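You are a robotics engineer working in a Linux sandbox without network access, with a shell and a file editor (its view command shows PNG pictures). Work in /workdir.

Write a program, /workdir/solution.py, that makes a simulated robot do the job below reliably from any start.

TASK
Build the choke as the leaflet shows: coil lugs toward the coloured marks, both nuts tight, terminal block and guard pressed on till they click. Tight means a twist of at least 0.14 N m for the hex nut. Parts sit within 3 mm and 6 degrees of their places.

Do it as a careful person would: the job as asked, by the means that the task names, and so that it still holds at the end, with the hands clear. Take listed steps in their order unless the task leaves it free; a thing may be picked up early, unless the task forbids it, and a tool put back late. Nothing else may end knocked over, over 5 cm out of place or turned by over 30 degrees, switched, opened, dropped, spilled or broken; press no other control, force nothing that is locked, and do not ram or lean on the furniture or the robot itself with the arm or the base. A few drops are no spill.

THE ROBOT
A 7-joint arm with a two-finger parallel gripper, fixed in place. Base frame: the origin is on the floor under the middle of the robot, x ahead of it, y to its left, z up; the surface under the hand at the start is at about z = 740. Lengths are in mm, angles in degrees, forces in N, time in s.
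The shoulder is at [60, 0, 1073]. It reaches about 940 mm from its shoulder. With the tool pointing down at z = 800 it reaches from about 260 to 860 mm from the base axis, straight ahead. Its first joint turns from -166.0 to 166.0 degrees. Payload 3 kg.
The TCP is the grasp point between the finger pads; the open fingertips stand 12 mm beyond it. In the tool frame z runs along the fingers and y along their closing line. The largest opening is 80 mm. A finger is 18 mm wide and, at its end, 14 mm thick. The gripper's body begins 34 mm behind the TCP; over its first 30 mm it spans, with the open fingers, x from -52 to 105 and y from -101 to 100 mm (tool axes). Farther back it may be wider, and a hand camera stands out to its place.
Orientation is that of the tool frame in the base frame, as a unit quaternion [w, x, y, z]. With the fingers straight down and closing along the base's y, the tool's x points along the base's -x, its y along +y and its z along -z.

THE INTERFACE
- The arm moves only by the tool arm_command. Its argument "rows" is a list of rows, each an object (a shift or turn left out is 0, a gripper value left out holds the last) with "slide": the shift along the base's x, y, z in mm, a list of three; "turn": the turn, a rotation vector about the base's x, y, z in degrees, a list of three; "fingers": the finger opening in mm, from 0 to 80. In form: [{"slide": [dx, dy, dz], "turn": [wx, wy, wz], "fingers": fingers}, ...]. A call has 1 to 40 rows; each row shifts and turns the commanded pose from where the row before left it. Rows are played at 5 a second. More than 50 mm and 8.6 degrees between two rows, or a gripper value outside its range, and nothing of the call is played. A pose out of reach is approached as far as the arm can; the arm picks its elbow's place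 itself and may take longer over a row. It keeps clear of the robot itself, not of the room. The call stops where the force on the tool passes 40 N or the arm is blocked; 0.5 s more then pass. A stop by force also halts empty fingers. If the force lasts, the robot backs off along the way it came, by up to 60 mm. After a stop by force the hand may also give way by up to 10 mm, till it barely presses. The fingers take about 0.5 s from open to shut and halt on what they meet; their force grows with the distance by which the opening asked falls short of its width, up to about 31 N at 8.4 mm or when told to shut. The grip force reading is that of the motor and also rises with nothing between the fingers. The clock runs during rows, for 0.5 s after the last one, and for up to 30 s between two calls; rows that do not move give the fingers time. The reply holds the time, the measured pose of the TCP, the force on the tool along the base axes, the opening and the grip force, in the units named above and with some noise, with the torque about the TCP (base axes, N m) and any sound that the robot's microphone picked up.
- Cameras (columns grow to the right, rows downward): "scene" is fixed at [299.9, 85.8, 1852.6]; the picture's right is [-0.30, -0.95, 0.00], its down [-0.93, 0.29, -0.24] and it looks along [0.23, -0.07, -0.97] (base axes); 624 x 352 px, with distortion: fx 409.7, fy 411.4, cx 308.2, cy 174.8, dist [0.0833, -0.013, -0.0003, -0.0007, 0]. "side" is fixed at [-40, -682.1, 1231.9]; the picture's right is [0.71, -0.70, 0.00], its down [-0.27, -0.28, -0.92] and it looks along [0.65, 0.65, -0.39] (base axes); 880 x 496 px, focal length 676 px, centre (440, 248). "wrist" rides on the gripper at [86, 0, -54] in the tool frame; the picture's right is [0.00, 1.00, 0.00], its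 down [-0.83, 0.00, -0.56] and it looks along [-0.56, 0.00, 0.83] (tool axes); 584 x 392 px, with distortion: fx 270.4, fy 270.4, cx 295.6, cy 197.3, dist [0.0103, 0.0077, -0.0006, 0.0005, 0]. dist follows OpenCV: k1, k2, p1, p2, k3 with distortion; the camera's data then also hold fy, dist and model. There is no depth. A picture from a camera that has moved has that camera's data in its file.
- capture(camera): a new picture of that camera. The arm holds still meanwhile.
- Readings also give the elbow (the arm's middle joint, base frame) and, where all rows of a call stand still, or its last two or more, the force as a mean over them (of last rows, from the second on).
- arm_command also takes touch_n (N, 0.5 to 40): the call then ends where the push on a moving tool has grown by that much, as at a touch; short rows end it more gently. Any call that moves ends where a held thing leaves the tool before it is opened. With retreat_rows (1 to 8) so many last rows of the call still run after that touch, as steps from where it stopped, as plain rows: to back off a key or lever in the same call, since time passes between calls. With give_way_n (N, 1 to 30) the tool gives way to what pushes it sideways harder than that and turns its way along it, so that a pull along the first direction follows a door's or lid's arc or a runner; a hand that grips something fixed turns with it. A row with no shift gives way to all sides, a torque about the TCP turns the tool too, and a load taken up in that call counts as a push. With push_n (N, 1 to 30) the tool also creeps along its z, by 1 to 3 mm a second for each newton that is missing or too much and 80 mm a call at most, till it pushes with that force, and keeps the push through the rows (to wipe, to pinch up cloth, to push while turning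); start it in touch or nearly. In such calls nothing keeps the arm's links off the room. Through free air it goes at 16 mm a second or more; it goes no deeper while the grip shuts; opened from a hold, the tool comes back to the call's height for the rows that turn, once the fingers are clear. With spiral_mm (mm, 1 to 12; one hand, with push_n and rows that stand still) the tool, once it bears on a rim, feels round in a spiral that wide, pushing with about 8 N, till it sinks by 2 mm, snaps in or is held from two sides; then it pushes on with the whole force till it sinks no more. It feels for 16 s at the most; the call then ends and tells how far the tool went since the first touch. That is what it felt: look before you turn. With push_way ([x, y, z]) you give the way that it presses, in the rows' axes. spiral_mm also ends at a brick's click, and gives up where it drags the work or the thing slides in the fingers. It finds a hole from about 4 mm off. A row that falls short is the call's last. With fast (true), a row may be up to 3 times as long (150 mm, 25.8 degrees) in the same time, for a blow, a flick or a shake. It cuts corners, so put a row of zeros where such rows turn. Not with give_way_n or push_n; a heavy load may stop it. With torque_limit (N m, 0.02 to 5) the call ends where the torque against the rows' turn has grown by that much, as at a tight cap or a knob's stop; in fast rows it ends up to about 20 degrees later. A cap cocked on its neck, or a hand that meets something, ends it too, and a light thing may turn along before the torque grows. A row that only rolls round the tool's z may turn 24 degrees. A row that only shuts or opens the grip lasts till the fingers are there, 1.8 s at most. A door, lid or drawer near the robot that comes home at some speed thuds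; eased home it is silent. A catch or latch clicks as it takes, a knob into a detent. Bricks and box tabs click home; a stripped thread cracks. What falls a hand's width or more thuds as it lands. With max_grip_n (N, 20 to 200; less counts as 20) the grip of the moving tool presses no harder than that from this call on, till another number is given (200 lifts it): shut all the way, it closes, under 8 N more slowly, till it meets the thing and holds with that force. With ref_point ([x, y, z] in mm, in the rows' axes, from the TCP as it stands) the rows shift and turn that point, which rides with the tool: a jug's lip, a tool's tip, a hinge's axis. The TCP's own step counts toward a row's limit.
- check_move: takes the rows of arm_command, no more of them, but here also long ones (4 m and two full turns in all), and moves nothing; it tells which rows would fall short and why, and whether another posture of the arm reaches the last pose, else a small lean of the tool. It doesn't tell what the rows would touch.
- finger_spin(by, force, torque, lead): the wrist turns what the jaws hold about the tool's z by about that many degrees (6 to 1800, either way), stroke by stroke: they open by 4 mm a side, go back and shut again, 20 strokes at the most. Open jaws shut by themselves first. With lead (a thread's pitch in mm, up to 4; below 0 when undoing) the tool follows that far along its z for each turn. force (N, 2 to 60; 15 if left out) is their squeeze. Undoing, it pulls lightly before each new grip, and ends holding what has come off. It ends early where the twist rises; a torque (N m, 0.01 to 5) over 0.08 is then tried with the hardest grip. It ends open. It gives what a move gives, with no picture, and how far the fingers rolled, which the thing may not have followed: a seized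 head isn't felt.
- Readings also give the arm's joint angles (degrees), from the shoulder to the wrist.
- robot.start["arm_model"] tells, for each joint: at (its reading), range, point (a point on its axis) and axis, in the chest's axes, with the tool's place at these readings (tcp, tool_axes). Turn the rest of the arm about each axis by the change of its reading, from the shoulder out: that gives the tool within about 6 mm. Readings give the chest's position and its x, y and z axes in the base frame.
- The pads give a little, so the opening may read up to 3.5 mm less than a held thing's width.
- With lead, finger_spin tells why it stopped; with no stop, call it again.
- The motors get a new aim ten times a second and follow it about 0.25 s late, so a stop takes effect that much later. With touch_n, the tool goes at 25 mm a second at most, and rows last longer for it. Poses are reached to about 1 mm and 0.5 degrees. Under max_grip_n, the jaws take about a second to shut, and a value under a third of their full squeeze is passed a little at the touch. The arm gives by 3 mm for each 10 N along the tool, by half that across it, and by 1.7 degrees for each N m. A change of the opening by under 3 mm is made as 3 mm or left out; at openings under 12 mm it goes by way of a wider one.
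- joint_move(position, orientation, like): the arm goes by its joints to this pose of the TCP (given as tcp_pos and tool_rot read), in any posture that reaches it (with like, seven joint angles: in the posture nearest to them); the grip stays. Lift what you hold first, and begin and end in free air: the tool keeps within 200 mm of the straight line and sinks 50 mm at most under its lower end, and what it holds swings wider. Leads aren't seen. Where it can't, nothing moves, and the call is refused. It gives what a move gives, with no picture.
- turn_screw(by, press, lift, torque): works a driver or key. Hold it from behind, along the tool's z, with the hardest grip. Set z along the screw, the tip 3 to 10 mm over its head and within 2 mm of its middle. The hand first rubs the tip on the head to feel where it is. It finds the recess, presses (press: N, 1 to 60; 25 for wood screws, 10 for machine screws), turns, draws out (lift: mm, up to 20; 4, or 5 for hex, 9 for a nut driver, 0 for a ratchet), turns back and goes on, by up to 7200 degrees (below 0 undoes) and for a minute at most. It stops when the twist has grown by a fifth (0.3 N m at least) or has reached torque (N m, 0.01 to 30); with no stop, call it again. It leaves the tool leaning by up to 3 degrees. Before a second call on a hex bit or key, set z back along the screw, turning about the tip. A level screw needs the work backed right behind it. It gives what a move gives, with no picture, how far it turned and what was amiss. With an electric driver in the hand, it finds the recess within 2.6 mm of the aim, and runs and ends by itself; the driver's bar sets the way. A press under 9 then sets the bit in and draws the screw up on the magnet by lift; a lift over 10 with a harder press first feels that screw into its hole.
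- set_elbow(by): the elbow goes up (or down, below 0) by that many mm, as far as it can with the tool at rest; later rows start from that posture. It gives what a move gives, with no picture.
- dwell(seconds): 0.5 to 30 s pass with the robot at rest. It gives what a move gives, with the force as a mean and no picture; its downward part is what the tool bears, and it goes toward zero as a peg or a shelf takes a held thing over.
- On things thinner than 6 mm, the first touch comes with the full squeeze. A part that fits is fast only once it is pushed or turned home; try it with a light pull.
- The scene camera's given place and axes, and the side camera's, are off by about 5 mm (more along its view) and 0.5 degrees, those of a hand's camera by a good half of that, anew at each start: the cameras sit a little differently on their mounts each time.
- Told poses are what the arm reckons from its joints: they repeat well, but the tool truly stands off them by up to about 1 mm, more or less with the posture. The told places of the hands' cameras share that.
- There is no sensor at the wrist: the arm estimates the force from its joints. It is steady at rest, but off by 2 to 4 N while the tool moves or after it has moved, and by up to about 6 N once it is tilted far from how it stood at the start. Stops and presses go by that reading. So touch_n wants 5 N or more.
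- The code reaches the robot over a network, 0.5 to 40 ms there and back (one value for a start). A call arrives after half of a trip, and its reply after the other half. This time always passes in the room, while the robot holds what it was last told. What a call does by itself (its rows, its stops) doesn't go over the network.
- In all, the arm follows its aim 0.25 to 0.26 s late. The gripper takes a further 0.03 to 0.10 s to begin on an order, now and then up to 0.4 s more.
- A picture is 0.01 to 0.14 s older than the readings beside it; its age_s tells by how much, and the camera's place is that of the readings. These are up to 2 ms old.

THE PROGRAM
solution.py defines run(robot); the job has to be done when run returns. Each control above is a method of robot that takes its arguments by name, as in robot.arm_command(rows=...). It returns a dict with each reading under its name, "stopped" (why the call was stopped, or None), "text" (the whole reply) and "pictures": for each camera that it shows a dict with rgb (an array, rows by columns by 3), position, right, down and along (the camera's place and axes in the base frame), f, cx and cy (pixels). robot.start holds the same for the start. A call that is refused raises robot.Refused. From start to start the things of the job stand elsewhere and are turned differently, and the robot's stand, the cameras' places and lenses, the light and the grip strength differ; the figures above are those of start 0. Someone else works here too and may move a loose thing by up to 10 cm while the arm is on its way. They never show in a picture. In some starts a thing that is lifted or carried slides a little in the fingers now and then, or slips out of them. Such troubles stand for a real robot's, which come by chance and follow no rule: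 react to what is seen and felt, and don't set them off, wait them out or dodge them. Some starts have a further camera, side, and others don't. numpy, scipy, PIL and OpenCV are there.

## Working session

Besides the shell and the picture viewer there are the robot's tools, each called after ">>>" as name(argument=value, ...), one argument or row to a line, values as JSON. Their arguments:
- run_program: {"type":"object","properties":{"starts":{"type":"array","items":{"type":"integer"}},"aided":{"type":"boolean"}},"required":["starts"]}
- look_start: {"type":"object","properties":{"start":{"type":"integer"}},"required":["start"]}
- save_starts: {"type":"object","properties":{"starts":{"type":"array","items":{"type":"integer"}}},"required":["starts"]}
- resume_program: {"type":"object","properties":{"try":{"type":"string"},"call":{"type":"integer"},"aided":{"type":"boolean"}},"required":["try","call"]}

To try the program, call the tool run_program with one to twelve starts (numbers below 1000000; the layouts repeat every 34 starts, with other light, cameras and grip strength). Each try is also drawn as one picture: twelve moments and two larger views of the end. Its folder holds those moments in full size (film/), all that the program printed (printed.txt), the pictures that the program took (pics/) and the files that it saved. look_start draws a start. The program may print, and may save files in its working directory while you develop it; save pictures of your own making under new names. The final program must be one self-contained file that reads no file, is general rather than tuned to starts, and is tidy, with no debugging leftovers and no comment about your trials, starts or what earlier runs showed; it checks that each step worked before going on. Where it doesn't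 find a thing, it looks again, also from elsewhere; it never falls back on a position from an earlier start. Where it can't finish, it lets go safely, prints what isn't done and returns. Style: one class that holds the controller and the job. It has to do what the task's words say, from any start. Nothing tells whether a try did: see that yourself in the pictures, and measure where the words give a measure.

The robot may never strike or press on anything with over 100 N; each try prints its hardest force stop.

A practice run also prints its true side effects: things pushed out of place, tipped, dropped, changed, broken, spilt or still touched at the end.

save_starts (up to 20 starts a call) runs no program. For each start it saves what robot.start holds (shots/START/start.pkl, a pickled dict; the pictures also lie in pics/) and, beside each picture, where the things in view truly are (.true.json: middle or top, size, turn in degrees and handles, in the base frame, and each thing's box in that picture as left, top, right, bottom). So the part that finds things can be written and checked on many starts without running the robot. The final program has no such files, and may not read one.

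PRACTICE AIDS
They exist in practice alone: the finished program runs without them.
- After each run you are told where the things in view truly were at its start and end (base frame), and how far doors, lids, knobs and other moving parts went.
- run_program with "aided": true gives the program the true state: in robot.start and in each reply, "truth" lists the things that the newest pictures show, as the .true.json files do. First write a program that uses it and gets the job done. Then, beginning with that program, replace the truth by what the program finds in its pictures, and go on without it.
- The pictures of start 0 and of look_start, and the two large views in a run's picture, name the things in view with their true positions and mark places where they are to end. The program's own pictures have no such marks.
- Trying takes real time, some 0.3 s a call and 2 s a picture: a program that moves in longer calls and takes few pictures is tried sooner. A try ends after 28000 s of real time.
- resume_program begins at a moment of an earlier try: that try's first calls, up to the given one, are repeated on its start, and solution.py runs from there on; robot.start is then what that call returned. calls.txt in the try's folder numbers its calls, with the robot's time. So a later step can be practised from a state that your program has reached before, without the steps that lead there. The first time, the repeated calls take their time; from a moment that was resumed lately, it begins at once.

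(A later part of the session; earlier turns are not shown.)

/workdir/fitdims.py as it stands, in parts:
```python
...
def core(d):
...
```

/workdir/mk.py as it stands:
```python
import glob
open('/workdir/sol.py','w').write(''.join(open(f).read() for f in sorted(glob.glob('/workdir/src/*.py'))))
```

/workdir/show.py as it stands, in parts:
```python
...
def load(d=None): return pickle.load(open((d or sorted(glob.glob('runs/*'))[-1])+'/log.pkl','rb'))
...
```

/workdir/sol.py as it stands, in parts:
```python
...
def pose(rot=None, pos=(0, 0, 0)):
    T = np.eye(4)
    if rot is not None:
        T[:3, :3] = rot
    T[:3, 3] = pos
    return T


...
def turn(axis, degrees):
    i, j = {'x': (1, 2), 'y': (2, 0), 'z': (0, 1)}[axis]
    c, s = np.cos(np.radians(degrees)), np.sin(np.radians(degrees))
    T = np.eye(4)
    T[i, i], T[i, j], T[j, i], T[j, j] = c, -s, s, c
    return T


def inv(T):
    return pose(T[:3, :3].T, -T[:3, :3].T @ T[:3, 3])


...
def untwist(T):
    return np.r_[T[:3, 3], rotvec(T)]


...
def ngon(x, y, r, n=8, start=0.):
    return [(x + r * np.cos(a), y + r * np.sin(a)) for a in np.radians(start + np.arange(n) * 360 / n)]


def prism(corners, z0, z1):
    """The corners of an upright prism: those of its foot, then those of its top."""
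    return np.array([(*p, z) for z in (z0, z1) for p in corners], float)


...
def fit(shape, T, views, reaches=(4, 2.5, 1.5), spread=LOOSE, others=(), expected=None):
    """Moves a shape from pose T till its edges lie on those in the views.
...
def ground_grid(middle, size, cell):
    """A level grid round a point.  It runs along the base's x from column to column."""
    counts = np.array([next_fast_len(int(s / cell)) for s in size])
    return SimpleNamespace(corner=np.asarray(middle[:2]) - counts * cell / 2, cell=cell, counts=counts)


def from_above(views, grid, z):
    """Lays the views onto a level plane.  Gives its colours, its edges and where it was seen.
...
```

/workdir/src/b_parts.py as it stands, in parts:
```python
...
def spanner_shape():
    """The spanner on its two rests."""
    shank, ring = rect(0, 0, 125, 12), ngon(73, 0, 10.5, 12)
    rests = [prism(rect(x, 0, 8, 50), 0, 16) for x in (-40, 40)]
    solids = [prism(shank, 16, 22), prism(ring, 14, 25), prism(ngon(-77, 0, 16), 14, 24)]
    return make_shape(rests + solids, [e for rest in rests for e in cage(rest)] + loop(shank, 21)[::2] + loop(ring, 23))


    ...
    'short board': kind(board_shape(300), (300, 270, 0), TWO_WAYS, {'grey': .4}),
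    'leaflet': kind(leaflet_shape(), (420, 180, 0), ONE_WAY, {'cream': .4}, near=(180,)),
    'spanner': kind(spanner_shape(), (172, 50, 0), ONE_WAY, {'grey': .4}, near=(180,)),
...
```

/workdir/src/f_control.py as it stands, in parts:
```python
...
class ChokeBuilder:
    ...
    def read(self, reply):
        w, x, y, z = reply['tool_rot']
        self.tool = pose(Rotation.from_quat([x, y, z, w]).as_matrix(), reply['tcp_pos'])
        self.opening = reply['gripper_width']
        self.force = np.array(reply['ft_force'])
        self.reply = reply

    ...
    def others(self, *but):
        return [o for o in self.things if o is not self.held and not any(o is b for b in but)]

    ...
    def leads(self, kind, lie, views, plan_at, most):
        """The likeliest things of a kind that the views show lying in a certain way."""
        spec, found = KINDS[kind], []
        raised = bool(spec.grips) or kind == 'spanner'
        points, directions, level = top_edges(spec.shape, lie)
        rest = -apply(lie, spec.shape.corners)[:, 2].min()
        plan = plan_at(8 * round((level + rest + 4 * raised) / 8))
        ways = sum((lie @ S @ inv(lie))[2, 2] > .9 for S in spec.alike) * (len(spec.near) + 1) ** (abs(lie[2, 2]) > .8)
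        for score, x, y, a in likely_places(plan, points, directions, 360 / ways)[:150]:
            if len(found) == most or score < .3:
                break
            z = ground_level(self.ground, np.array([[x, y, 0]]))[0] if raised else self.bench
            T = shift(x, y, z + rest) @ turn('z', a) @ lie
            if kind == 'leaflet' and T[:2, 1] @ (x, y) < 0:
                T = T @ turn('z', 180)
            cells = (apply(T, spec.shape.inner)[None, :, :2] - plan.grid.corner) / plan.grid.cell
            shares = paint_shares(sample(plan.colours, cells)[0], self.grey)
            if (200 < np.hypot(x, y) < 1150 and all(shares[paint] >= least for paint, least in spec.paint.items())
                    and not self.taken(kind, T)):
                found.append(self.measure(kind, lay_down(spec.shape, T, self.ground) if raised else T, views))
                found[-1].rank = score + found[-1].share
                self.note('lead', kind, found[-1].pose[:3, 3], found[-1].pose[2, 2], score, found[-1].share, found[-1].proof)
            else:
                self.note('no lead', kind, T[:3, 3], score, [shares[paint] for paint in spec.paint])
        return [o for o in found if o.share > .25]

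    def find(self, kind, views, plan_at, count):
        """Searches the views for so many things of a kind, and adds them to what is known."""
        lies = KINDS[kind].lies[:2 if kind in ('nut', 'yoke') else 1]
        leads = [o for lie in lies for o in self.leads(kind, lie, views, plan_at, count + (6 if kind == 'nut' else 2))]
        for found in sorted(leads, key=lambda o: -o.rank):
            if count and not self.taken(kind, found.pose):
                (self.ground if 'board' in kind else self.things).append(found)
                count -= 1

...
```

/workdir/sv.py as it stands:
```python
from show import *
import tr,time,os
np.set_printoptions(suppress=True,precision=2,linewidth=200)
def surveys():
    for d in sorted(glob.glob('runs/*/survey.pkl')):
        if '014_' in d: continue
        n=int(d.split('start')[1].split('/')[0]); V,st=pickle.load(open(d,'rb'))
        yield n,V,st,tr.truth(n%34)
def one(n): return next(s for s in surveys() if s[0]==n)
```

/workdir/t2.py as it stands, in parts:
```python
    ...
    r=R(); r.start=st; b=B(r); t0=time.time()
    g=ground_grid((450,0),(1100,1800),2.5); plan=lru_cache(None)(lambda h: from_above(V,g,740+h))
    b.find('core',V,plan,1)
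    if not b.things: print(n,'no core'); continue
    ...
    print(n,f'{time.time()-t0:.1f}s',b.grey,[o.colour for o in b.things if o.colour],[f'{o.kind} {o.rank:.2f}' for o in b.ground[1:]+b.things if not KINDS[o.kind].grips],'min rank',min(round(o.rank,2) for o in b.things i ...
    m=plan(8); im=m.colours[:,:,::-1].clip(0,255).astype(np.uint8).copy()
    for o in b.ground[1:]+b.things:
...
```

View /workdir/v/a.png

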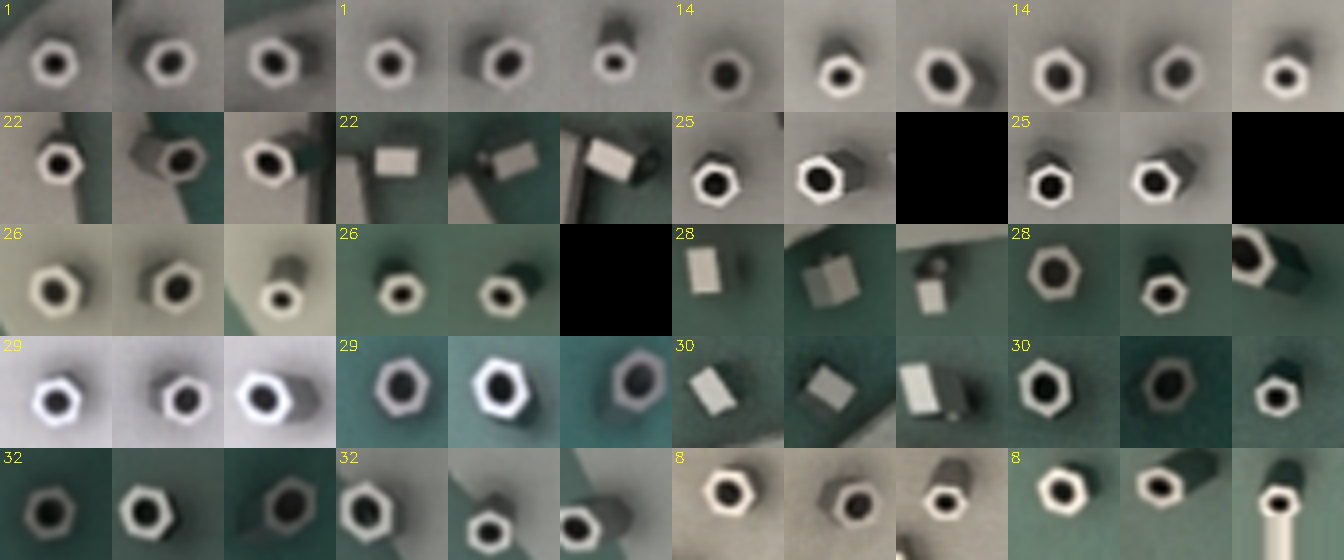

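```bash
cd /workdir && python3 - <<'E'
s=open('src/f_control.py').read()
s=s.replace("if len(found) == most or score < .3:","if sum(o.share > .25 for o in found) == most or score < .3:")
open('src/f_control.py','w').write(s)
E
python3 mk.py; cat > r2 <<'E'
#!/usr/bin/env python3
import sys,re
for l in sys.stdin: print(re.sub(r'np\.float\d+\(([^)]*)\)',r'\1',re.sub(r'(\d\.\d\d)\d+',r'\1',l)),end='')
E
chmod +x r2; python3 t2.py 26,32,25 nut,spanner | ./r2 | grep -v "no lead" | cut -c1-200;  python3 t2.py 26,32 nut | ./r2 | grep -E "no lead nut \[ *(60|47)"
```

```text
    lead spanner [465.18  40.42 747.96] 0.99 0.85 0.54 157.08
    lead spanner [779.89 140.84 744.32] 0.99 0.57 0.14 -30.74
    lead spanner [457.05 124.13 747.95] 0.99 0.55 0.24 -4.48
    lead spanner [790.44 151.38 744.52] 0.99 0.54 0.12 -31.64
    lead spanner [784.84 698.08 740.  ] 0.99 0.54 0.34 19.06
    lead spanner [756.67 378.37 740.  ] 0.99 0.53 0.33 18.46
    lead nut [534.24  75.99 752.89] 0.99 0.69 0.83 100.22
    lead nut [820.02 660.48 745.07] 0.92 0.66 0.38 15.45
    lead nut [557.24 127.82 753.9 ] 0.99 0.64 0.81 91.94
    lead nut [521.47 -15.62 753.96] 1.0 0.54 0.0 0.0
    lead nut [949.36 505.37 745.75] 0.97 0.54 0.41 13.38
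    lead nut [-127.14  185.45  744.97] 0.94 0.54 0.37 10.10
    lead nut [883.94 471.85 745.  ] 0.99 0.47 0.41 12.82
    lead nut [810.35 524.43 745.33] 0.99 0.46 0.30 14.75
    lead nut [922.56 463.74 746.87] 0.98 0.46 0.55 24.75
    lead nut [947.18 505.81 746.71] -0.22 0.57 0.46 17.05
    lead nut [885.7  474.22 745.96] -0.01 0.57 0.33 7.14
    lead nut [553.56 128.1  746.18] 0.12 0.55 0.51 43.63
    lead nut [-185.01  200.35  750.31] 0.09 0.54 0.43 16.83
    lead nut [537.08  75.98 753.7 ] 0.09 0.52 0.47 36.29
    lead nut [798.22 695.99 749.43] 0.10 0.52 0.54 24.31
    lead nut [834.71 671.15 749.8 ] 0.09 0.50 0.50 21.28
    lead nut [521.47 -15.62 754.46] 6.12e-17 0.50 0.0 0.0
    lead nut [819.9  661.39 744.75] -0.17 0.50 0.38 16.01
25 9.7s [133.5 131.  123. ] ['yellow', 'green'] ['long board 1.29', 'short board 1.29', 'core 0.97', 'leaflet 1.61', 'spanner 1.40'] min rank 0.97
    ['MISS coil [588.0, 401.0, 763.0] tilt 0', 'FALSE coil [705.77 389.42 763.  ] 0.76']
    lead spanner [ 441.16 -300.25  747.97] 0.99 0.86 0.46 126.35
    lead spanner [ 442.28 -280.07  747.96] 0.99 0.69 0.32 41.21
    lead spanner [ 511.92 -238.83  747.97] 0.99 0.63 0.11 -84.00
    lead spanner [ 511.52 -254.25  747.97] 0.99 0.61 0.09 -92.85
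    lead spanner [548.28  18.82 740.  ] 0.99 0.55 0.24 -4.13
    lead spanner [543.83  50.7  740.  ] 0.99 0.54 0.22 -13.30
    lead spanner [552.18  -8.72 740.  ] 0.99 0.53 0.25 0.86
    lead nut [ 855.79 -303.1   747.88] 0.99 0.72 0.64 67.95
    lead nut [1081.91  133.99  746.  ] 1.0 0.71 0.0 0.0
    lead nut [1033.91 -228.01  746.  ] 1.0 0.56 0.0 0.0
    lead nut [1043.91  -26.01  746.  ] 1.0 0.54 0.0 0.0
    lead nut [ 977.91 -228.01  746.  ] 1.0 0.54 0.0 0.0
    lead nut [540.61 467.5  754.72] 0.97 0.52 0.22 -6.78
    lead nut [ 965.91 -210.01  746.  ] 1.0 0.52 0.0 0.0
    lead nut [438.43 330.13 758.01] 0.99 0.52 0.29 8.39
    lead nut [784.94 489.36 746.1 ] 0.98 0.51 0.0 0.0
    lead nut [ 449.69 -231.71  752.91] 0.96 0.50 0.0 0.0
    lead nut [1003.91  135.99  746.  ] 1.0 0.50 0.0 0.0
    lead nut [1040.49  263.63  745.73] 0.99 0.48 0.01 -19.42
    lead nut [ 602.43 -420.04  755.64] 0.99 0.48 0.64 100.22
    lead nut [1043.91 -182.01  746.  ] 1.0 0.47 0.0 0.0
    lead nut [1062.67 -155.96  746.18] 0.99 0.44 0.03 -8.87
    lead nut [1051.91   19.99  746.  ] 1.0 0.44 0.0 0.0
    lead nut [993.94 -87.66 745.41] 0.99 0.43 0.27 1.86
    lead nut [1091.91  -16.01  746.  ] 1.0 0.42 0.0 0.0
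    lead nut [425.81 332.16 748.34] 0.99 0.41 0.60 16.13
    lead nut [557.91 281.48 752.73] 0.99 0.41 0.14 -24.86
    lead nut [1069.91   53.99  746.  ] 1.0 0.40 0.0 0.0
    lead nut [975.24 -81.29 745.86] 0.97 0.40 0.0 0.0
    lead nut [197.73 207.79 746.12] 0.99 0.37 0.27 2.29
    lead nut [186.55 214.93 746.33] 0.99 0.36 0.23 -1.31
    lead nut [973.91 -30.01 746.  ] 1.0 0.35 0.0 0.0
    lead nut [1085.39 -110.54  747.92] 0.99 0.35 0.08 -13.48
    lead nut [1009.58  261.68  745.28] 0.99 0.34 0.02 -19.53
    lead nut [ 333.83 -397.37  744.31] 0.99 0.34 0.17 -12.08
    lead nut [1085.91   59.99  746.  ] 1.0 0.33 0.0 0.0
    lead nut [ 863.61 -185.72  745.99] 0.99 0.32 0.10 -10.79
    lead nut [827.52 467.49 746.32] 0.99 0.32 0.02 -9.26
    lead nut [799.91 467.99 746.  ] 1.0 0.32 0.0 0.0
    lead nut [ 443.36 -378.32  753.98] 0.99 0.32 0.0 0.0
    lead nut [183.44 229.2  746.73] 0.99 0.30 0.23 -1.02
    lead nut [381.77 508.42 746.76] 0.99 0.30 0.03 -5.77
    lead nut [1097.91  139.99  746.  ] 1.0 0.30 0.0 0.0
    lead nut [1081.91  133.99  746.5 ] 6.12e-17 0.64 0.0 0.0
    lead nut [1003.91  137.99  746.5 ] 6.12e-17 0.62 0.0 0.0
    lead nut [1040.36  264.69  746.4 ] 0.00 0.59 0.01 -19.04
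    lead nut [ 965.91 -208.01  746.5 ] 6.12e-17 0.58 0.0 0.0
    lead nut [424.95 332.27 753.76] -0.04 0.56 0.63 16.99
    lead nut [782.27 486.02 747.54] -0.04 0.54 0.0 0.0
    lead nut [1045.91  -18.01  746.5 ] 6.12e-17 0.51 0.0 0.0
    lead nut [ 979.91 -228.01  746.5 ] 6.12e-17 0.50 0.0 0.0
    lead nut [973.91 -34.01 746.5 ] 6.12e-17 0.50 0.0 0.0
    lead nut [1057.91  -18.01  746.5 ] 6.12e-17 0.49 0.0 0.0
    lead nut [196.93 208.11 747.52] 0.02 0.48 0.38 12.99
    lead nut [1091.91  -16.01  746.5 ] 6.12e-17 0.48 0.0 0.0
    lead nut [1069.91   53.99  746.5 ] 6.12e-17 0.47 0.0 0.0
    lead nut [1035.91 -226.01  746.5 ] -1.19e-14 0.47 0.0 0.0
    lead nut [1051.91   19.99  746.5 ] 1.92e-15 0.47 0.0 0.0
    lead nut [1028.12  263.66  747.33] -0.01 0.46 0.01 -18.78
    lead nut [989.78 -85.38 747.44] -0.11 0.46 0.12 -6.24
    lead nut [ 854.67 -302.55  746.76] -0.00 0.46 0.45 36.13
    lead nut [ 335.59 -397.5   743.57] -0.05 0.46 0.24 -1.17
    lead nut [738.41 459.29 748.53] -0.25 0.45 0.39 16.55
    lead nut [860.71 238.87 742.22] -0.00 0.44 0.17 -4.71
    lead nut [1043.91 -182.01  746.5 ] 6.12e-17 0.44 0.0 0.0
    lead nut [ 603.06 -419.49  754.56] 0.01 0.43 0.46 54.55
    lead nut [978.89 -79.   744.41] 0.06 0.41 0.0 0.0
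    lead nut [1061.66 -157.26  746.67] 0.01 0.40 0.03 -10.29
    lead nut [ 448.72 -232.5   756.65] -0.09 0.39 0.0 0.0
    lead nut [1039.91 -208.01  746.5 ] 6.12e-17 0.39 0.0 0.0
    lead nut [1065.91   23.99  746.5 ] 6.12e-17 0.38 0.0 0.0
    lead nut [1065.91 -170.01  746.5 ] 6.12e-17 0.38 0.0 0.0
    lead nut [1080.21 -111.46  748.09] 0.01 0.37 0.02 -18.16
    lead nut [1057.91    9.99  746.5 ] 1.92e-15 0.37 0.0 0.0
    lead nut [380.52 503.01 748.76] 0.00 0.37 0.03 -6.80
    lead nut [184.56 216.24 736.75] -0.02 0.37 0.27 2.16
    lead nut [1073.91  151.99  746.5 ] 6.12e-17 0.37 0.0 0.0
    lead nut [1084.41 -136.5   748.05] -0.00 0.37 0.06 -15.92
    lead nut [1097.91  139.99  746.5 ] 6.12e-17 0.37 0.0 0.0
    lead nut [ 177.79 -246.16  744.33] -0.06 0.36 0.11 -18.38
    lead nut [1057.91 -182.01  746.5 ] 6.12e-17 0.36 0.0 0.0
    lead nut [537.7  468.   754.91] 0.22 0.36 0.19 -12.51
    lead nut [1049.91 -224.01  746.5 ] 6.12e-17 0.36 0.0 0.0
    lead nut [178.11 227.76 740.5 ] -0.02 0.36 0.28 3.12
    lead nut [ 446.8  -270.45  754.73] -0.00 0.36 0.12 -1.71
    lead nut [1075.91 -158.01  746.5 ] 6.12e-17 0.36 0.0 0.0
    lead nut [1013.91 -210.01  746.5 ] 6.12e-17 0.36 0.0 0.0
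    lead nut [1085.91   57.99  746.5 ] 6.12e-17 0.35 0.0 0.0
    lead nut [ 443.16 -378.38  754.73] -0.00 0.35 0.0 0.0
    lead nut [ 440.54 -368.79  753.64] -0.00 0.35 0.86 18.36
26 11.0s [124. 121. 106.] ['green', 'yellow', 'red'] ['long board 1.44', 'short board 1.41', 'core 1.02', 'leaflet 1.67', 'spanner 1.33'] min rank 1.02
    ['MISS nut [604.0, -419.0, 754.0] tilt 0', 'nut d=2 tilt 4/0 yaw 8', 'FALSE nut [ 440.54 -368.79  753.64] 1.22']
    lead spanner [ 339.97 -249.54  747.91] 0.99 0.85 0.47 97.85
    lead spanner [450.33  67.16 739.98] 0.99 0.55 0.23 -11.10
    lead spanner [968.32 -44.39 740.  ] 0.99 0.54 0.03 -5.61
    lead spanner [977.18 -31.11 740.  ] 1.0 0.53 0.0 0.0
    lead spanner [ 647.79 -210.29  744.3 ] 0.99 0.52 0.13 -77.57
    lead spanner [450.36  24.4  739.99] 0.99 0.51 0.23 -9.72
    lead spanner [450.34  91.2  739.98] 0.99 0.50 0.24 -1.64
    lead spanner [ 569.87 -283.3   747.92] 0.99 0.49 0.19 -32.82
    lead spanner [450.29 103.42 739.99] 0.99 0.49 0.24 -2.85
    lead spanner [ 644.99 -270.71  744.4 ] 0.99 0.48 0.13 -65.62
    lead spanner [ 354.57 -275.9   747.91] 0.99 0.46 0.21 -15.17
    lead spanner [ 625.86 -275.04  744.53] 0.99 0.46 0.14 -59.94
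    lead spanner [ 329.14 -280.28  747.93] 0.99 0.45 0.20 -20.30
    lead spanner [ 341.84 -298.49  747.92] 0.99 0.45 0.15 -39.21
    lead spanner [ 662.5  -268.35  744.25] 0.99 0.44 0.17 -45.96
    lead spanner [839.18 266.89 740.  ] 1.0 0.44 0.0 0.0
    lead spanner [534.47  33.38 740.01] 0.99 0.44 0.15 -55.60
    lead spanner [ 591.84 -279.78  747.92] 0.99 0.44 0.20 -26.77
    lead spanner [ 606.87 -277.26  744.19] 0.99 0.43 0.18 -38.89
    lead spanner [533.69  20.26 740.  ] 0.99 0.43 0.15 -53.33
    lead spanner [712.62 173.07 740.  ] 0.99 0.42 0.12 -99.42
    lead spanner [887.18 256.89 740.  ] 1.0 0.42 0.0 0.0
    lead spanner [ 808.59 -132.2   740.  ] 0.99 0.42 0.13 -31.60
    lead spanner [ 494.96 -101.79  747.08] 0.96 0.42 0.09 -109.17
    lead spanner [ 820.2  -133.63  740.  ] 0.99 0.42 0.14 -26.99
    lead spanner [ 826.85 -134.57  740.  ] 0.99 0.42 0.13 -28.62
    lead spanner [ 840.07 -136.41  740.  ] 0.99 0.42 0.13 -27.15
    lead spanner [ 785.62 -127.56  740.  ] 0.99 0.42 0.07 -56.69
    lead spanner [905.18 286.89 740.  ] 1.0 0.42 0.0 0.0
    lead spanner [525.25 -99.68 747.06] 0.96 0.41 0.10 -118.16
    lead spanner [ 794.59 -129.79  740.  ] 0.99 0.41 0.11 -41.00
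    lead spanner [ 850.2  -137.67  740.  ] 0.99 0.41 0.12 -27.82
    lead spanner [535.63  62.66 740.03] 0.99 0.41 0.18 -40.34
    lead spanner [ 311.62 -278.25  747.93] 0.99 0.41 0.14 -44.54
    lead spanner [545.11 -97.31 746.95] 0.96 0.41 0.08 -148.14
    lead spanner [ 766.52 -123.59  740.  ] 0.99 0.41 0.10 -53.47
    lead spanner [ 461.94 -102.51  746.5 ] 0.97 0.41 0.08 -99.00
    lead spanner [911.18 296.89 740.  ] 1.0 0.40 0.0 0.0
    lead spanner [ 409.86 -371.68  747.93] 0.99 0.40 0.10 -62.79
    lead spanner [ 439.81 -104.08  746.66] 0.96 0.40 0.08 -94.29
    lead spanner [851.18 294.89 740.  ] 1.0 0.40 0.0 0.0
    lead spanner [ 310.86 -199.7   747.93] 0.99 0.40 0.18 -28.03
    lead spanner [ 650.3  -294.56  744.27] 0.99 0.39 0.12 -74.46
    lead spanner [ 318.82 -308.15  747.92] 0.99 0.39 0.16 -32.85
    lead spanner [310.48 345.62 747.99] 0.99 0.39 0.09 -90.27
    lead spanner [916.25 309.17 740.  ] 1.0 0.38 0.03 -1.92
    lead spanner [ 315.27 -259.25  747.92] 0.99 0.38 0.19 -21.83
    lead spanner [ 382.8  -109.6   747.04] 0.96 0.38 0.08 -96.84
    lead spanner [600.15 388.61 747.99] 0.99 0.38 0.10 -134.71
    lead spanner [ 312.66 -222.55  747.93] 0.99 0.38 0.20 -19.77
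    lead spanner [993.18   2.89 740.  ] 1.0 0.38 0.0 0.0
    lead spanner [ 750.79 -121.31  740.  ] 0.99 0.37 0.09 -68.19
    lead spanner [599.91 324.09 747.99] 0.99 0.37 0.10 -125.60
    lead spanner [600.08 344.35 747.99] 0.99 0.36 0.10 -132.24
    lead spanner [895.18 144.89 740.  ] 1.0 0.36 0.0 0.0
    lead spanner [979.18 138.89 740.  ] 1.0 0.36 0.0 0.0
    lead spanner [599.96 368.24 747.99] 0.99 0.35 0.11 -129.52
    lead spanner [967.18 122.89 740.  ] 1.0 0.35 0.0 0.0
    lead spanner [ 668.82 -246.83  744.4 ] 0.99 0.35 0.17 -42.88
    lead spanner [ 556.6  -357.46  747.91] 0.99 0.35 0.09 -92.97
    lead spanner [535.71 104.18 740.02] 0.99 0.35 0.19 -31.87
    lead spanner [383.14 224.14 746.25] 0.96 0.35 0.09 -107.39
    lead spanner [881.18 120.89 740.  ] 1.0 0.35 0.0 0.0
    lead spanner [ 573.37 -315.1   747.92] 0.99 0.34 0.12 -72.81
    lead spanner [935.69 -80.61 740.  ] 0.99 0.34 0.03 -15.18
    lead nut [409.8   -5.33 747.58] 0.99 0.74 0.73 121.02
    lead nut [1011.18   76.89  746.  ] 1.0 0.66 0.0 0.0
    lead nut [ 477.9  -372.55  755.21] 0.96 0.63 0.53 69.19
    lead nut [ 345.18 -329.11  753.93] 1.0 0.54 0.0 0.0
    lead nut [933.18  80.89 746.  ] 1.0 0.46 0.0 0.0
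    lead nut [969.18 -57.11 746.  ] 1.0 0.43 0.0 0.0
    lead nut [989.18 -25.11 746.  ] 1.0 0.42 0.0 0.0
    lead nut [ 245.97 -191.75  745.76] 0.91 0.41 0.23 -1.77
    lead nut [470.27 248.17 755.03] 0.99 0.41 0.19 -11.17
    lead nut [971.18 250.89 746.  ] 1.0 0.41 0.0 0.0
    lead nut [915.18 324.89 746.  ] 1.0 0.38 0.0 0.0
    lead nut [121.29 287.75 743.05] 0.94 0.38 0.24 -1.25
    lead nut [ 955.77 -101.93  745.82] 0.99 0.38 0.03 -16.83
    lead nut [953.18 256.89 746.  ] 1.0 0.37 0.0 0.0
    lead nut [ 331.18 -177.11  753.93] 1.0 0.37 0.0 0.0
    lead nut [933.18 324.89 746.  ] 1.0 0.36 0.0 0.0
    lead nut [903.18 294.89 746.  ] 1.0 0.35 0.0 0.0
    lead nut [ 892.73 -131.03  746.63] 0.99 0.34 0.09 -12.34
    lead nut [218.9  225.65 746.08] 0.99 0.34 0.16 -13.50
    lead nut [917.18 170.89 746.  ] 1.0 0.34 0.0 0.0
    lead nut [955.18 208.89 746.  ] 1.0 0.33 0.0 0.0
    lead nut [ 885.63 -103.12  745.65] 0.99 0.32 0.10 -11.80
    lead nut [ 894.76 -118.2   744.62] 0.99 0.32 0.10 -11.76
    lead nut [977.18 210.89 746.  ] 1.0 0.32 0.0 0.0
    lead nut [1005.18  -23.11  746.  ] 1.0 0.32 0.0 0.0
    lead nut [ 322.05 -375.58  753.02] 0.98 0.30 0.23 -2.18
    lead nut [1027.18    4.89  746.  ] 1.0 0.30 0.0 0.0
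    lead nut [877.18 314.89 746.  ] 1.0 0.30 0.0 0.0
    lead nut [ 475.77 -363.29  753.18] 0.98 0.30 0.25 1.47
    lead nut [933.18  82.89 746.5 ] 6.12e-17 0.67 0.0 0.0
    lead nut [ 339.86 -308.33  754.83] -0.05 0.60 0.95 30.21
    lead nut [1011.18   74.89  746.5 ] 6.12e-17 0.57 0.0 0.0
    lead nut [ 244.83 -192.81  744.03] -0.35 0.56 0.36 13.31
    lead nut [409.9   -5.09 746.87] -0.00 0.51 0.47 62.28
    lead nut [953.18 258.89 746.5 ] 6.12e-17 0.49 0.0 0.0
    lead nut [ 477.74 -373.11  755.01] 0.00 0.49 0.47 54.28
    lead nut [969.18 -57.11 746.5 ] 6.12e-17 0.49 0.0 0.0
    lead nut [1029.18   80.89  746.5 ] 6.12e-17 0.48 0.0 0.0
    lead nut [117.13 286.11 735.71] -0.09 0.45 0.27 3.24
    lead nut [989.18 -25.11 746.5 ] 6.12e-17 0.43 0.0 0.0
    lead nut [161.75 210.99 746.77] 0.31 0.43 0.38 12.40
    lead nut [1003.18  -23.11  746.5 ] 6.12e-17 0.42 0.0 0.0
    lead nut [ 345.18 -329.11  754.42] 6.12e-17 0.42 0.0 0.0
    lead nut [ 89.57 243.86 751.06] -0.01 0.41 0.22 -1.84
    lead nut [913.18 324.89 746.5 ] 6.12e-17 0.41 0.0 0.0
    lead nut [981.18 -63.11 746.5 ] 6.12e-17 0.40 0.0 0.0
    lead nut [ 890.39 -100.91  749.05] -0.01 0.40 0.29 3.55
    lead nut [ 322.34 -373.15  755.81] -0.01 0.40 0.22 -3.05
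    lead nut [170.73 213.21 747.92] -0.04 0.39 0.21 -2.60
    lead nut [ 330.61 -178.89  751.67] 0.01 0.39 0.36 1.74
32 12.1s [115. 117. 112.] ['red', 'green', 'yellow'] ['long board 1.45', 'short board 1.35', 'core 1.03', 'leaflet 1.43', 'spanner 1.34'] min rank 1.03
    ['MISS nut [478.0, -372.0, 754.0] tilt 0', 'FALSE nut [ 339.86 -308.33  754.83] 1.55']
    no lead nut [ 603.91 -228.01  753.97] 0.45 [0.0]
    no lead nut [479.91 -46.01 746.  ] 0.32 [0.0]
    no lead nut [ 603.91 -230.01  754.47] 0.42 [0.16]
    no lead nut [475.18 100.89 746.  ] 0.36 [1.0]
    no lead nut [ 601.18 -229.11  753.93] 0.30 [1.0]
    no lead nut [473.18 100.89 746.5 ] 0.41 [1.0]
```

View /workdir/v/a.png

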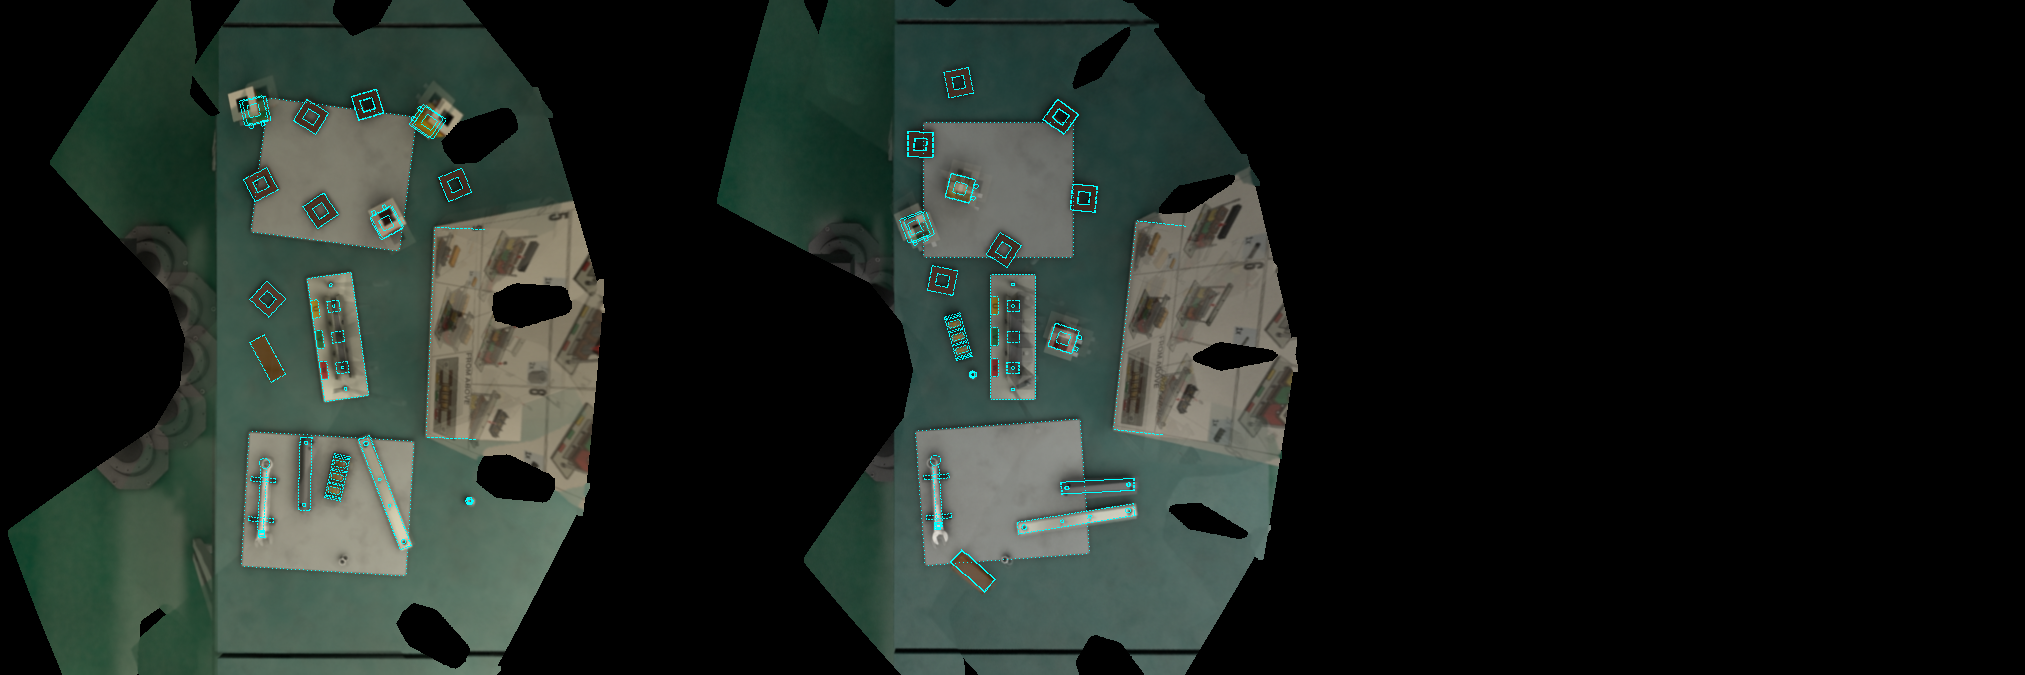

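```bash
cd /workdir && python3 - <<'E'
s=open('src/f_control.py').read()
s=s.replace("if sum(o.share > .25 for o in found) == most or score < .3:","if sum(o.proof > 0 for o in found) == most or len(found) > most + 12 or score < .3:")
s=s.replace("found[-1].rank = score + found[-1].share","found[-1].rank = score + min(found[-1].proof / len(spec.shape.points), .8)")
s=s.replace("return [o for o in found if o.share > .25]","return [o for o in found if o.proof > 0]")
s=s.replace("if (200 < np.hypot(x, y) < 1150 and","if (200 < np.hypot(x, y) < 1020 and")
s=s.replace("count + (6 if kind == 'nut' else 2))","count + (6 if kind == 'nut' else 1))")
open('src/f_control.py','w').write(s)
s=open('src/b_parts.py').read()
s=s.replace("solids = [prism(shank, 16, 22), prism(ring, 14, 25), prism(ngon(-77, 0, 16), 14, 24)]","solids = [prism(shank, 0, 22), prism(ring, 0, 25), prism(ngon(-77, 0, 16), 0, 24)]")
open('src/b_parts.py','w').write(s)
E
python3 mk.py; python3 t2.py 25 coil,leaflet | ./r2 | cut -c1-200 | head -24
```

```text
    lead leaflet [639.62 440.42 740.  ] 0.99 0.95 0.65 79.22
    no lead leaflet [-42.53 468.38 740.  ] 0.89 [0.0]
    no lead leaflet [-62.53 488.38 740.  ] 0.88 [0.0]
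    no lead leaflet [-92.53 518.38 740.  ] 0.86 [0.0]
    no lead leaflet [ 53.47 372.38 740.  ] 0.85 [0.0]
    no lead leaflet [-114.53  540.38  740.  ] 0.85 [0.0]
    no lead leaflet [ 37.47 388.38 740.  ] 0.84 [0.0]
    no lead leaflet [119.47 306.38 740.  ] 0.82 [0.05]
    no lead leaflet [-136.53  562.38  740.  ] 0.78 [0.00]
    no lead leaflet [ 789.47 -141.62  740.  ] 0.78 [0.0]
    no lead leaflet [ 827.47 -105.62  740.  ] 0.78 [0.0]
    no lead leaflet [ 801.47 -143.62  740.  ] 0.78 [0.0]
    no lead leaflet [-48.53 808.38 740.  ] 0.77 [0.0]
    no lead leaflet [-26.53 828.38 740.  ] 0.77 [0.0]
    no lead leaflet [ -4.53 850.38 740.  ] 0.77 [0.0]
    no lead leaflet [-64.53 792.38 740.  ] 0.76 [0.0]
    no lead leaflet [ 27.47 878.38 740.  ] 0.76 [0.0]
    no lead leaflet [ 41.47 888.38 740.  ] 0.76 [0.0]
    no lead leaflet [219.47 206.38 740.  ] 0.75 [0.04]
    no lead leaflet [-80.53 776.38 740.  ] 0.74 [0.0]
    no lead leaflet [-128.53  722.38  740.  ] 0.73 [0.0]
    no lead leaflet [675.47  56.38 740.  ] 0.70 [0.0]
    no lead leaflet [625.47   6.38 740.  ] 0.69 [0.02]
    no lead leaflet [917.47 -15.62 740.  ] 0.68 [0.0]
```

```bash
cd /workdir && python3 t2.py 25 coil | ./r2 | cut -c1-200 | head -9; python3 t2.py all | ./r2 | cut -c1-260
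```

```text
    no lead coil [591.47 396.38 763.  ] 0.69 [0.89]
    lead coil [ 72.13 707.99 762.43] 0.99 0.65 0.85 270.90
    lead coil [364.29 486.77 766.84] 0.98 0.62 0.77 268.82
    no lead coil [191.47 772.38 763.  ] 0.44 [0.0]
    no lead coil [-54.53 600.38 763.  ] 0.40 [0.01]
    lead coil [188.97 491.03 764.58] 0.99 0.39 0.22 -15.92
    lead coil [271.04 440.16 767.12] 0.99 0.32 0.26 7.12
    lead coil [705.77 389.42 763.  ] 0.98 0.30 0.45 31.99
25 8.4s [133.5 131.  123. ] ['yellow', 'green'] ['long board 1.45', 'short board 1.62', 'core 1.14', 'leaflet 1.59', 'spanner 1.39'] min rank 1.14
1 8.6s [125. 122. 118.] ['red', 'yellow', 'green'] ['long board 1.62', 'short board 1.67', 'core 1.09', 'leaflet 1.58', 'spanner 1.17'] min rank 1.09
    ['nut d=1 tilt 2/0 yaw 8']
13 7.7s [145. 150. 152.] ['red'] ['long board 1.58', 'short board 1.00', 'core 0.82', 'spanner 1.20'] min rank 0.82
    ['core d=5 tilt 0/0 yaw 0', 'collar d=5 tilt 1/0 yaw 0', 'collar d=5 tilt 0/0 yaw 0', 'MISS coil [368.0, 828.0, 763.0] tilt 0', 'MISS collar [74.0, 783.0, 744.0] tilt 0', 'MISS coil [231.0, 765.0, 771.0] tilt 0', 'MISS collar [390.0, 738.0, 744.0] tilt 0',
14 8.2s [140. 134. 125.] ['green', 'yellow', 'red'] ['long board 1.53', 'short board 1.50', 'core 1.13', 'leaflet 1.76', 'spanner 1.16'] min rank 0.95
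    ['yoke d=2 tilt 84/12 yaw 0', 'bar d=6 tilt 3/3 yaw 1']
22 8.8s [124. 117. 110.] ['red', 'yellow', 'green'] ['long board 1.60', 'short board 1.54', 'core 1.59', 'leaflet 1.54', 'spanner 1.13'] min rank 1.04
    ['MISS collar [472.0, 750.0, 744.0] tilt 0', 'nut d=1 tilt 4/0 yaw 8']
25 7.8s [133.5 131.  123. ] ['yellow', 'green'] ['long board 1.45', 'short board 1.62', 'core 1.14', 'leaflet 1.59', 'spanner 1.39'] min rank 1.14
    ['MISS coil [588.0, 401.0, 763.0] tilt 0', 'FALSE coil [705.77 389.42 763.  ] 0.45']
26 10.6s [124. 121. 106.] ['green', 'red', 'yellow'] ['long board 1.68', 'short board 1.57', 'core 1.12', 'leaflet 1.49', 'spanner 1.30'] min rank 1.12
    ['nut d=2 tilt 4/0 yaw 8']
28 11.2s [110. 107.  96.] ['yellow', 'green', 'red'] ['long board 1.75', 'short board 1.65', 'core 1.23', 'leaflet 1.43', 'spanner 1.26'] min rank 1.15
    ['MISS collar [615.0, 638.0, 744.0] tilt 0']
29 10.1s [176. 174. 178.] ['green', 'red', 'yellow'] ['long board 1.72', 'short board 1.62', 'core 1.44', 'leaflet 1.55', 'spanner 1.35'] min rank 0.64
    ['coil d=2 tilt 4/0 yaw 179', 'nut d=2 tilt 2/0 yaw 17']
30 9.9s [113. 112. 105.] ['green', 'red', 'yellow'] ['long board 1.66', 'short board 1.58', 'core 1.12', 'leaflet 1.64', 'spanner 1.27'] min rank 1.12
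    []
32 9.9s [115. 117. 112.] ['red', 'green', 'yellow'] ['long board 1.63', 'short board 1.55', 'core 1.05', 'leaflet 1.38', 'spanner 1.19'] min rank 1.05
    ['nut d=1 tilt 16/0 yaw 12']
4 9.3s [147. 141. 126.] ['red', 'green'] ['long board 1.35', 'short board 0.92', 'core 0.79', 'spanner 1.05'] min rank 0.79
    ['collar d=8 tilt 1/0 yaw 0', 'collar d=4 tilt 10/0 yaw 1', 'MISS coil [524.0, 604.0, 763.0] tilt 0', 'MISS bar [803.0, 213.0, 755.0] tilt 0', 'MISS nut [835.0, 306.0, 746.0] tilt 0', 'MISS block [754.0, -61.0, 758.0] tilt 8', 'FALSE bar [598.62  15.71 753
8 8.7s [137.  126.5 114. ] ['yellow', 'green', 'red'] ['long board 1.69', 'short board 1.58', 'core 0.71', 'leaflet 1.53', 'spanner 1.20'] min rank 0.71
    ['collar d=2 tilt 6/0 yaw 88', 'nut d=2 tilt 1/0 yaw 12']
```

```bash
cd /workdir && python3 - <<'E'
s=open('src/b_parts.py').read()
s=s.replace("{'cream': .4}, near=(180,))","{'cream': .4})")
open('src/b_parts.py','w').write(s)
s=open('src/f_control.py').read()
s=s.replace("plan = plan_at(8 * round((level + rest + 4 * raised) / 8))","plan = plan_at(8 * round((level + rest + 4 * raised) / 8), 4 if spec.shape.radius > 190 else 2)")
open('src/f_control.py','w').write(s)
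s=open('t2.py').read()
s=s.replace("g=ground_grid((450,0),(1100,1800),2.5); plan=lru_cache(None)(lambda h: from_above(V,g,740+h))","plan=lru_cache(None)(lambda h,c: from_above(V,ground_grid((450,0),(1000,1700),c),740+h))")
s=s.replace("plan=lru_cache(None)(lambda h: from_above(V,g,740+h))\n    for k","plan=lru_cache(None)(lambda h,c: from_above(V,ground_grid(b.core.pose[:3,3],(1350,1350),c),740+h))\n    for k")
s=s.replace("m=plan(8)","""for o in b.things:
        if o.kind=='leaflet' and 'leaflet' in sys.argv[-1]:
            print([ (lambda f:(round(f.share,2),untwist(inv(o.pose)@f.pose).round(1)))(fit(o.shape,o.pose@turn('x',a),V,(6,4,3,2,1.5),(30,30,.1,10,.1,5),b.others(o))) for a in (-6,-3,0,3,6)])
    m=plan(8,2)""")
open('t2.py','w').write(s)
E
python3 mk.py; python3 t2.py 1,14,25,26,29 xleaflet | ./r2 | cut -c1-360
```

```text
1 6.7s [125. 122. 118.] ['red', 'yellow', 'green'] ['long board 1.64', 'short board 1.70', 'core 1.11', 'leaflet 1.06', 'spanner 1.17'] min rank 1.11
    ['nut d=1 tilt 2/0 yaw 8']
[(0.86, array([-0.4, -3.4,  0.4, -9. ,  0. ,  1.3])), (0.85, array([-0.4, -3.3,  0.3, -8.9,  0. ,  1.3])), (0.84, array([-0.4, -3.2,  0.1, -8.8, -0. ,  1.3])), (0.75, array([ 0.5, -2.9, -0.1, -4.3,  0.1,  1.3])), (0.73, array([ 0.9, -2.7, -0.2, -2.6,  0. ,  1.3]))]
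14 5.9s [140. 134. 126.] ['green', 'yellow', 'red'] ['long board 1.48', 'short board 1.50', 'core 1.13', 'leaflet 1.71', 'spanner 1.16'] min rank 0.95
    ['yoke d=2 tilt 84/12 yaw 0', 'bar d=6 tilt 3/3 yaw 1']
[(0.8, array([ 0.6, -0.7,  0.2, -9.7, -0.1,  0. ])), (0.8, array([ 0.6, -0.7,  0.1, -9.7, -0.1,  0. ])), (0.79, array([ 0.6, -0.6,  0.1, -9.7, -0.1,  0. ])), (0.74, array([ 0.5, -0.5,  0.1, -8.5, -0.1,  0. ])), (0.62, array([ 0.3,  0.2,  0.1,  4. , -0.1,  0. ]))]
25 7.0s [133.5 131.  123. ] ['red', 'yellow', 'green'] ['long board 1.49', 'short board 1.58', 'core 1.12', 'leaflet 1.50', 'spanner 1.39'] min rank 1.12
    []
[(0.73, array([ 0.2, -0.7,  0.1, -9.3,  0. , -0. ])), (0.73, array([ 0.2, -0.7,  0.1, -9.3,  0.1, -0. ])), (0.73, array([ 0.2, -0.7,  0. , -9.3,  0.1, -0. ])), (0.71, array([ 0.2, -0.6,  0. , -9.1,  0. , -0. ])), (0.58, array([ 0.1, -0.1, -0. , -1. ,  0. , -0. ]))]
26 6.1s [124. 121. 106.] ['green', 'red', 'yellow'] ['long board 1.70', 'short board 1.52', 'core 1.12', 'leaflet 1.52', 'spanner 1.31'] min rank 1.12
    ['nut d=3 tilt 4/0 yaw 8']
[(0.71, array([-0.4, -0.3,  0.2, -8.4, -0. ,  0. ])), (0.71, array([-0.4, -0.3,  0.2, -8.4, -0. ,  0. ])), (0.62, array([-1.1,  0. ,  0.1, -3.8, -0. , -0. ])), (0.61, array([-0.2,  0.2,  0.1, -0.8, -0. ,  0. ])), (0.6, array([0.4, 0.6, 0.2, 6.2, 0. , 0. ]))]
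29 6.9s [176. 174. 178.] ['green', 'red', 'yellow'] ['long board 1.71', 'short board 1.58', 'core 1.44', 'leaflet 1.56', 'spanner 1.35'] min rank 0.64
    ['coil d=3 tilt 5/0 yaw 179', 'nut d=2 tilt 2/0 yaw 20']
[(0.51, array([ 0.1, -0.3,  0.1, -7.8,  0.1,  0.1])), (0.5, array([ 0.6, -0.2,  0.1, -5.7,  0. , -0. ])), (0.5, array([-0.1,  0.2,  0.1,  1.2,  0. , -0. ])), (0.49, array([-0.1,  0.3,  0.1,  1.5,  0. , -0. ])), (0.48, array([ 0. ,  0.3,  0.1,  2.4,  0.1, -0. ]))]
```

```bash
cd /workdir
ls runs | tr '\n' ' '; grep -h " grip " runs/008*/notes.txt | cut -c1-40 | tr '\n' ';'; echo; grep -E " t |  t " runs/013*/notes.txt | cut -c1-110 | tail -32; python3 - <<'E'
import pickle
s=pickle.load(open('/workdir/shots/0/start.pkl','rb')); print(s['arm_model']['range'], s.keys())
E
```

```text
003_start0 004_start0 005_start0 006_start0 007_start0 008_start0 009_start0 010_start0 011_start0 012_start0 013_start0 014_start0 014_start14 014_start22 014_start8 015_start1 015_start13 015_start14 015_start22 015_start25 015_start26 015_start28 015_start29 015_start30 015_start32 015_start4 015_start8 29 grip 51.10 [-0.   -0.18  1.28  0.09 -;65 grip 51.10 [-0.42 -0.29  0.23 -0.04 -;105 grip 50.80 [-0.02 -0.6   0.03 -0.2  ;150 grip 58.30 [-0.25  0.65  0.25 -0.03 ;195 grip 58.70 [ 0.38  0.85  0.13 -0.13 ;237 grip 58.70 [ 0.56  0.64 -0.17  0.06 ;274 grip 51.10 [ 0.95  0.07 -0.2  -0.22 ;308 grip 51.10 [-0.69 -0.9   0.9  -0.04 ;344 grip 50.80 [-0.44 -1.02 -0.13 -0.24 ;382 grip 24.10 [ 0.08  0.1   0.07 -0.19 ;423 grip 23.80 [-0.02  1.41  0.93 -0.07 ;
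669   t 105 12.60 [-2.4 -5.2  0.8] [0.04, 0.05, 0.04] None
669   t 110 12.60 [-1.3 -4.7 -0.1] [0.11, 0.04, 0.14] None
670   t 115 12.60 [-0.5 -4.8  0.9] [0.25, 0.11, 0.24] None
671   t 120 12.60 [-2.4 -3.3  0.5] [0.01, -0.13, 0.32] None
672   t 125 12.60 [ 0.1 -6.  -0.6] [0.21, 0.21, 0.29] None
672   t 130 13.00 [ 2.  -3.3 -0.2] [0.12, 0.26, 0.28] None
673   t 135 13.30 [ 0.2 -2.2  0.6] [0.25, 0.06, 0.23] None
674   t 140 13.70 [-0.6  0.3  0.8] [-0.13, -0.08, 0.15] None
674   t 145 14.00 [-0.6  0.1  3. ] [0.02, -0.02, 0.08] None
686   t 5 12.20 [-0.9 -0.4  0.9] [0.04, -0.1, 0.04] None
687   t 10 12.20 [-1.1 -1.5  0.4] [0.02, -0.01, 0.11] None
688   t 15 12.20 [ 0.  -1.5  0.6] [0.13, 0.0, 0.15] None
688   t 20 12.20 [ 0.7 -1.3  0.4] [0.19, 0.06, 0.1] None
689   t 25 12.20 [ 0.2 -2.2  0.8] [0.14, -0.01, 0.01] None
690   t 30 12.20 [ 0.4 -1.3 -0.4] [0.02, 0.02, 0.06] None
690   t 35 12.20 [1.  0.7 0.7] [-0.1, 0.28, 0.0] None
691   t 40 12.20 [-0.5 -0.3  1. ] [0.03, -0.08, -0.03] None
692   t 45 12.20 [-1.1 -2.5  0.6] [0.0, -0.05, 0.16] None
693   t 50 12.60 [-0.3  0.2 -0.3] [-0.09, 0.04, 0.06] None
693   t 55 12.60 [-0.9 -0.5  0.1] [0.21, -0.13, 0.1] None
694   t 60 12.60 [-1.8 -4.1 -0.4] [0.17, -0.11, 0.16] None
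695   t 65 12.60 [-2.  -2.4  1.7] [-0.09, 0.05, 0.12] None
695   t 70 12.60 [ 0.3 -4.6  1.5] [0.19, -0.08, 0.29] None
696   t 75 13.00 [-1.8 -5.2  1.3] [0.06, 0.32, 0.26] None
697   t 80 13.30 [-5.  -1.7  0.8] [0.11, -0.21, 0.19] None
698   t 85 13.70 [ 0.9 -2.1  1.8] [0.15, -0.04, 0.16] None
698   t 90 14.00 [-2.5 -1.7  0.6] [0.15, -0.01, 0.25] None
708   t 5 12.60 [-0.7 -0.4 -0.2] [0.03, 0.03, 0.27] None
708   t 10 13.00 [-0.9 -1.6  0.4] [0.03, -0.09, 0.22] None
709   t 15 13.70 [ 0.5 -2.1  0.5] [0.29, 0.07, 0.18] None
710   t 20 13.70 [-1.4 -1.6  0.1] [0.16, -0.11, 0.23] None
711   t 25 14.00 [-1.5 -1.4 -0.9] [-0.06, 0.02, 0.11] None
[[-164.0, 164.0], [-99.0, 99.0], [-164.0, 164.0], [6.0, 174.0], [-164.0, 164.0], [-33.0, 179.0], [-209.0, 119.0]] dict_keys(['stopped', 'text', 'clock', 'tcp_pos', 'tool_rot', 'ft_force', 'wrist_torque', 'gripper_width', 'grasp_force', 'joint angles', 'elbow', 'chest position', 'chest axes', 'pictures', 'arm_model'])
```

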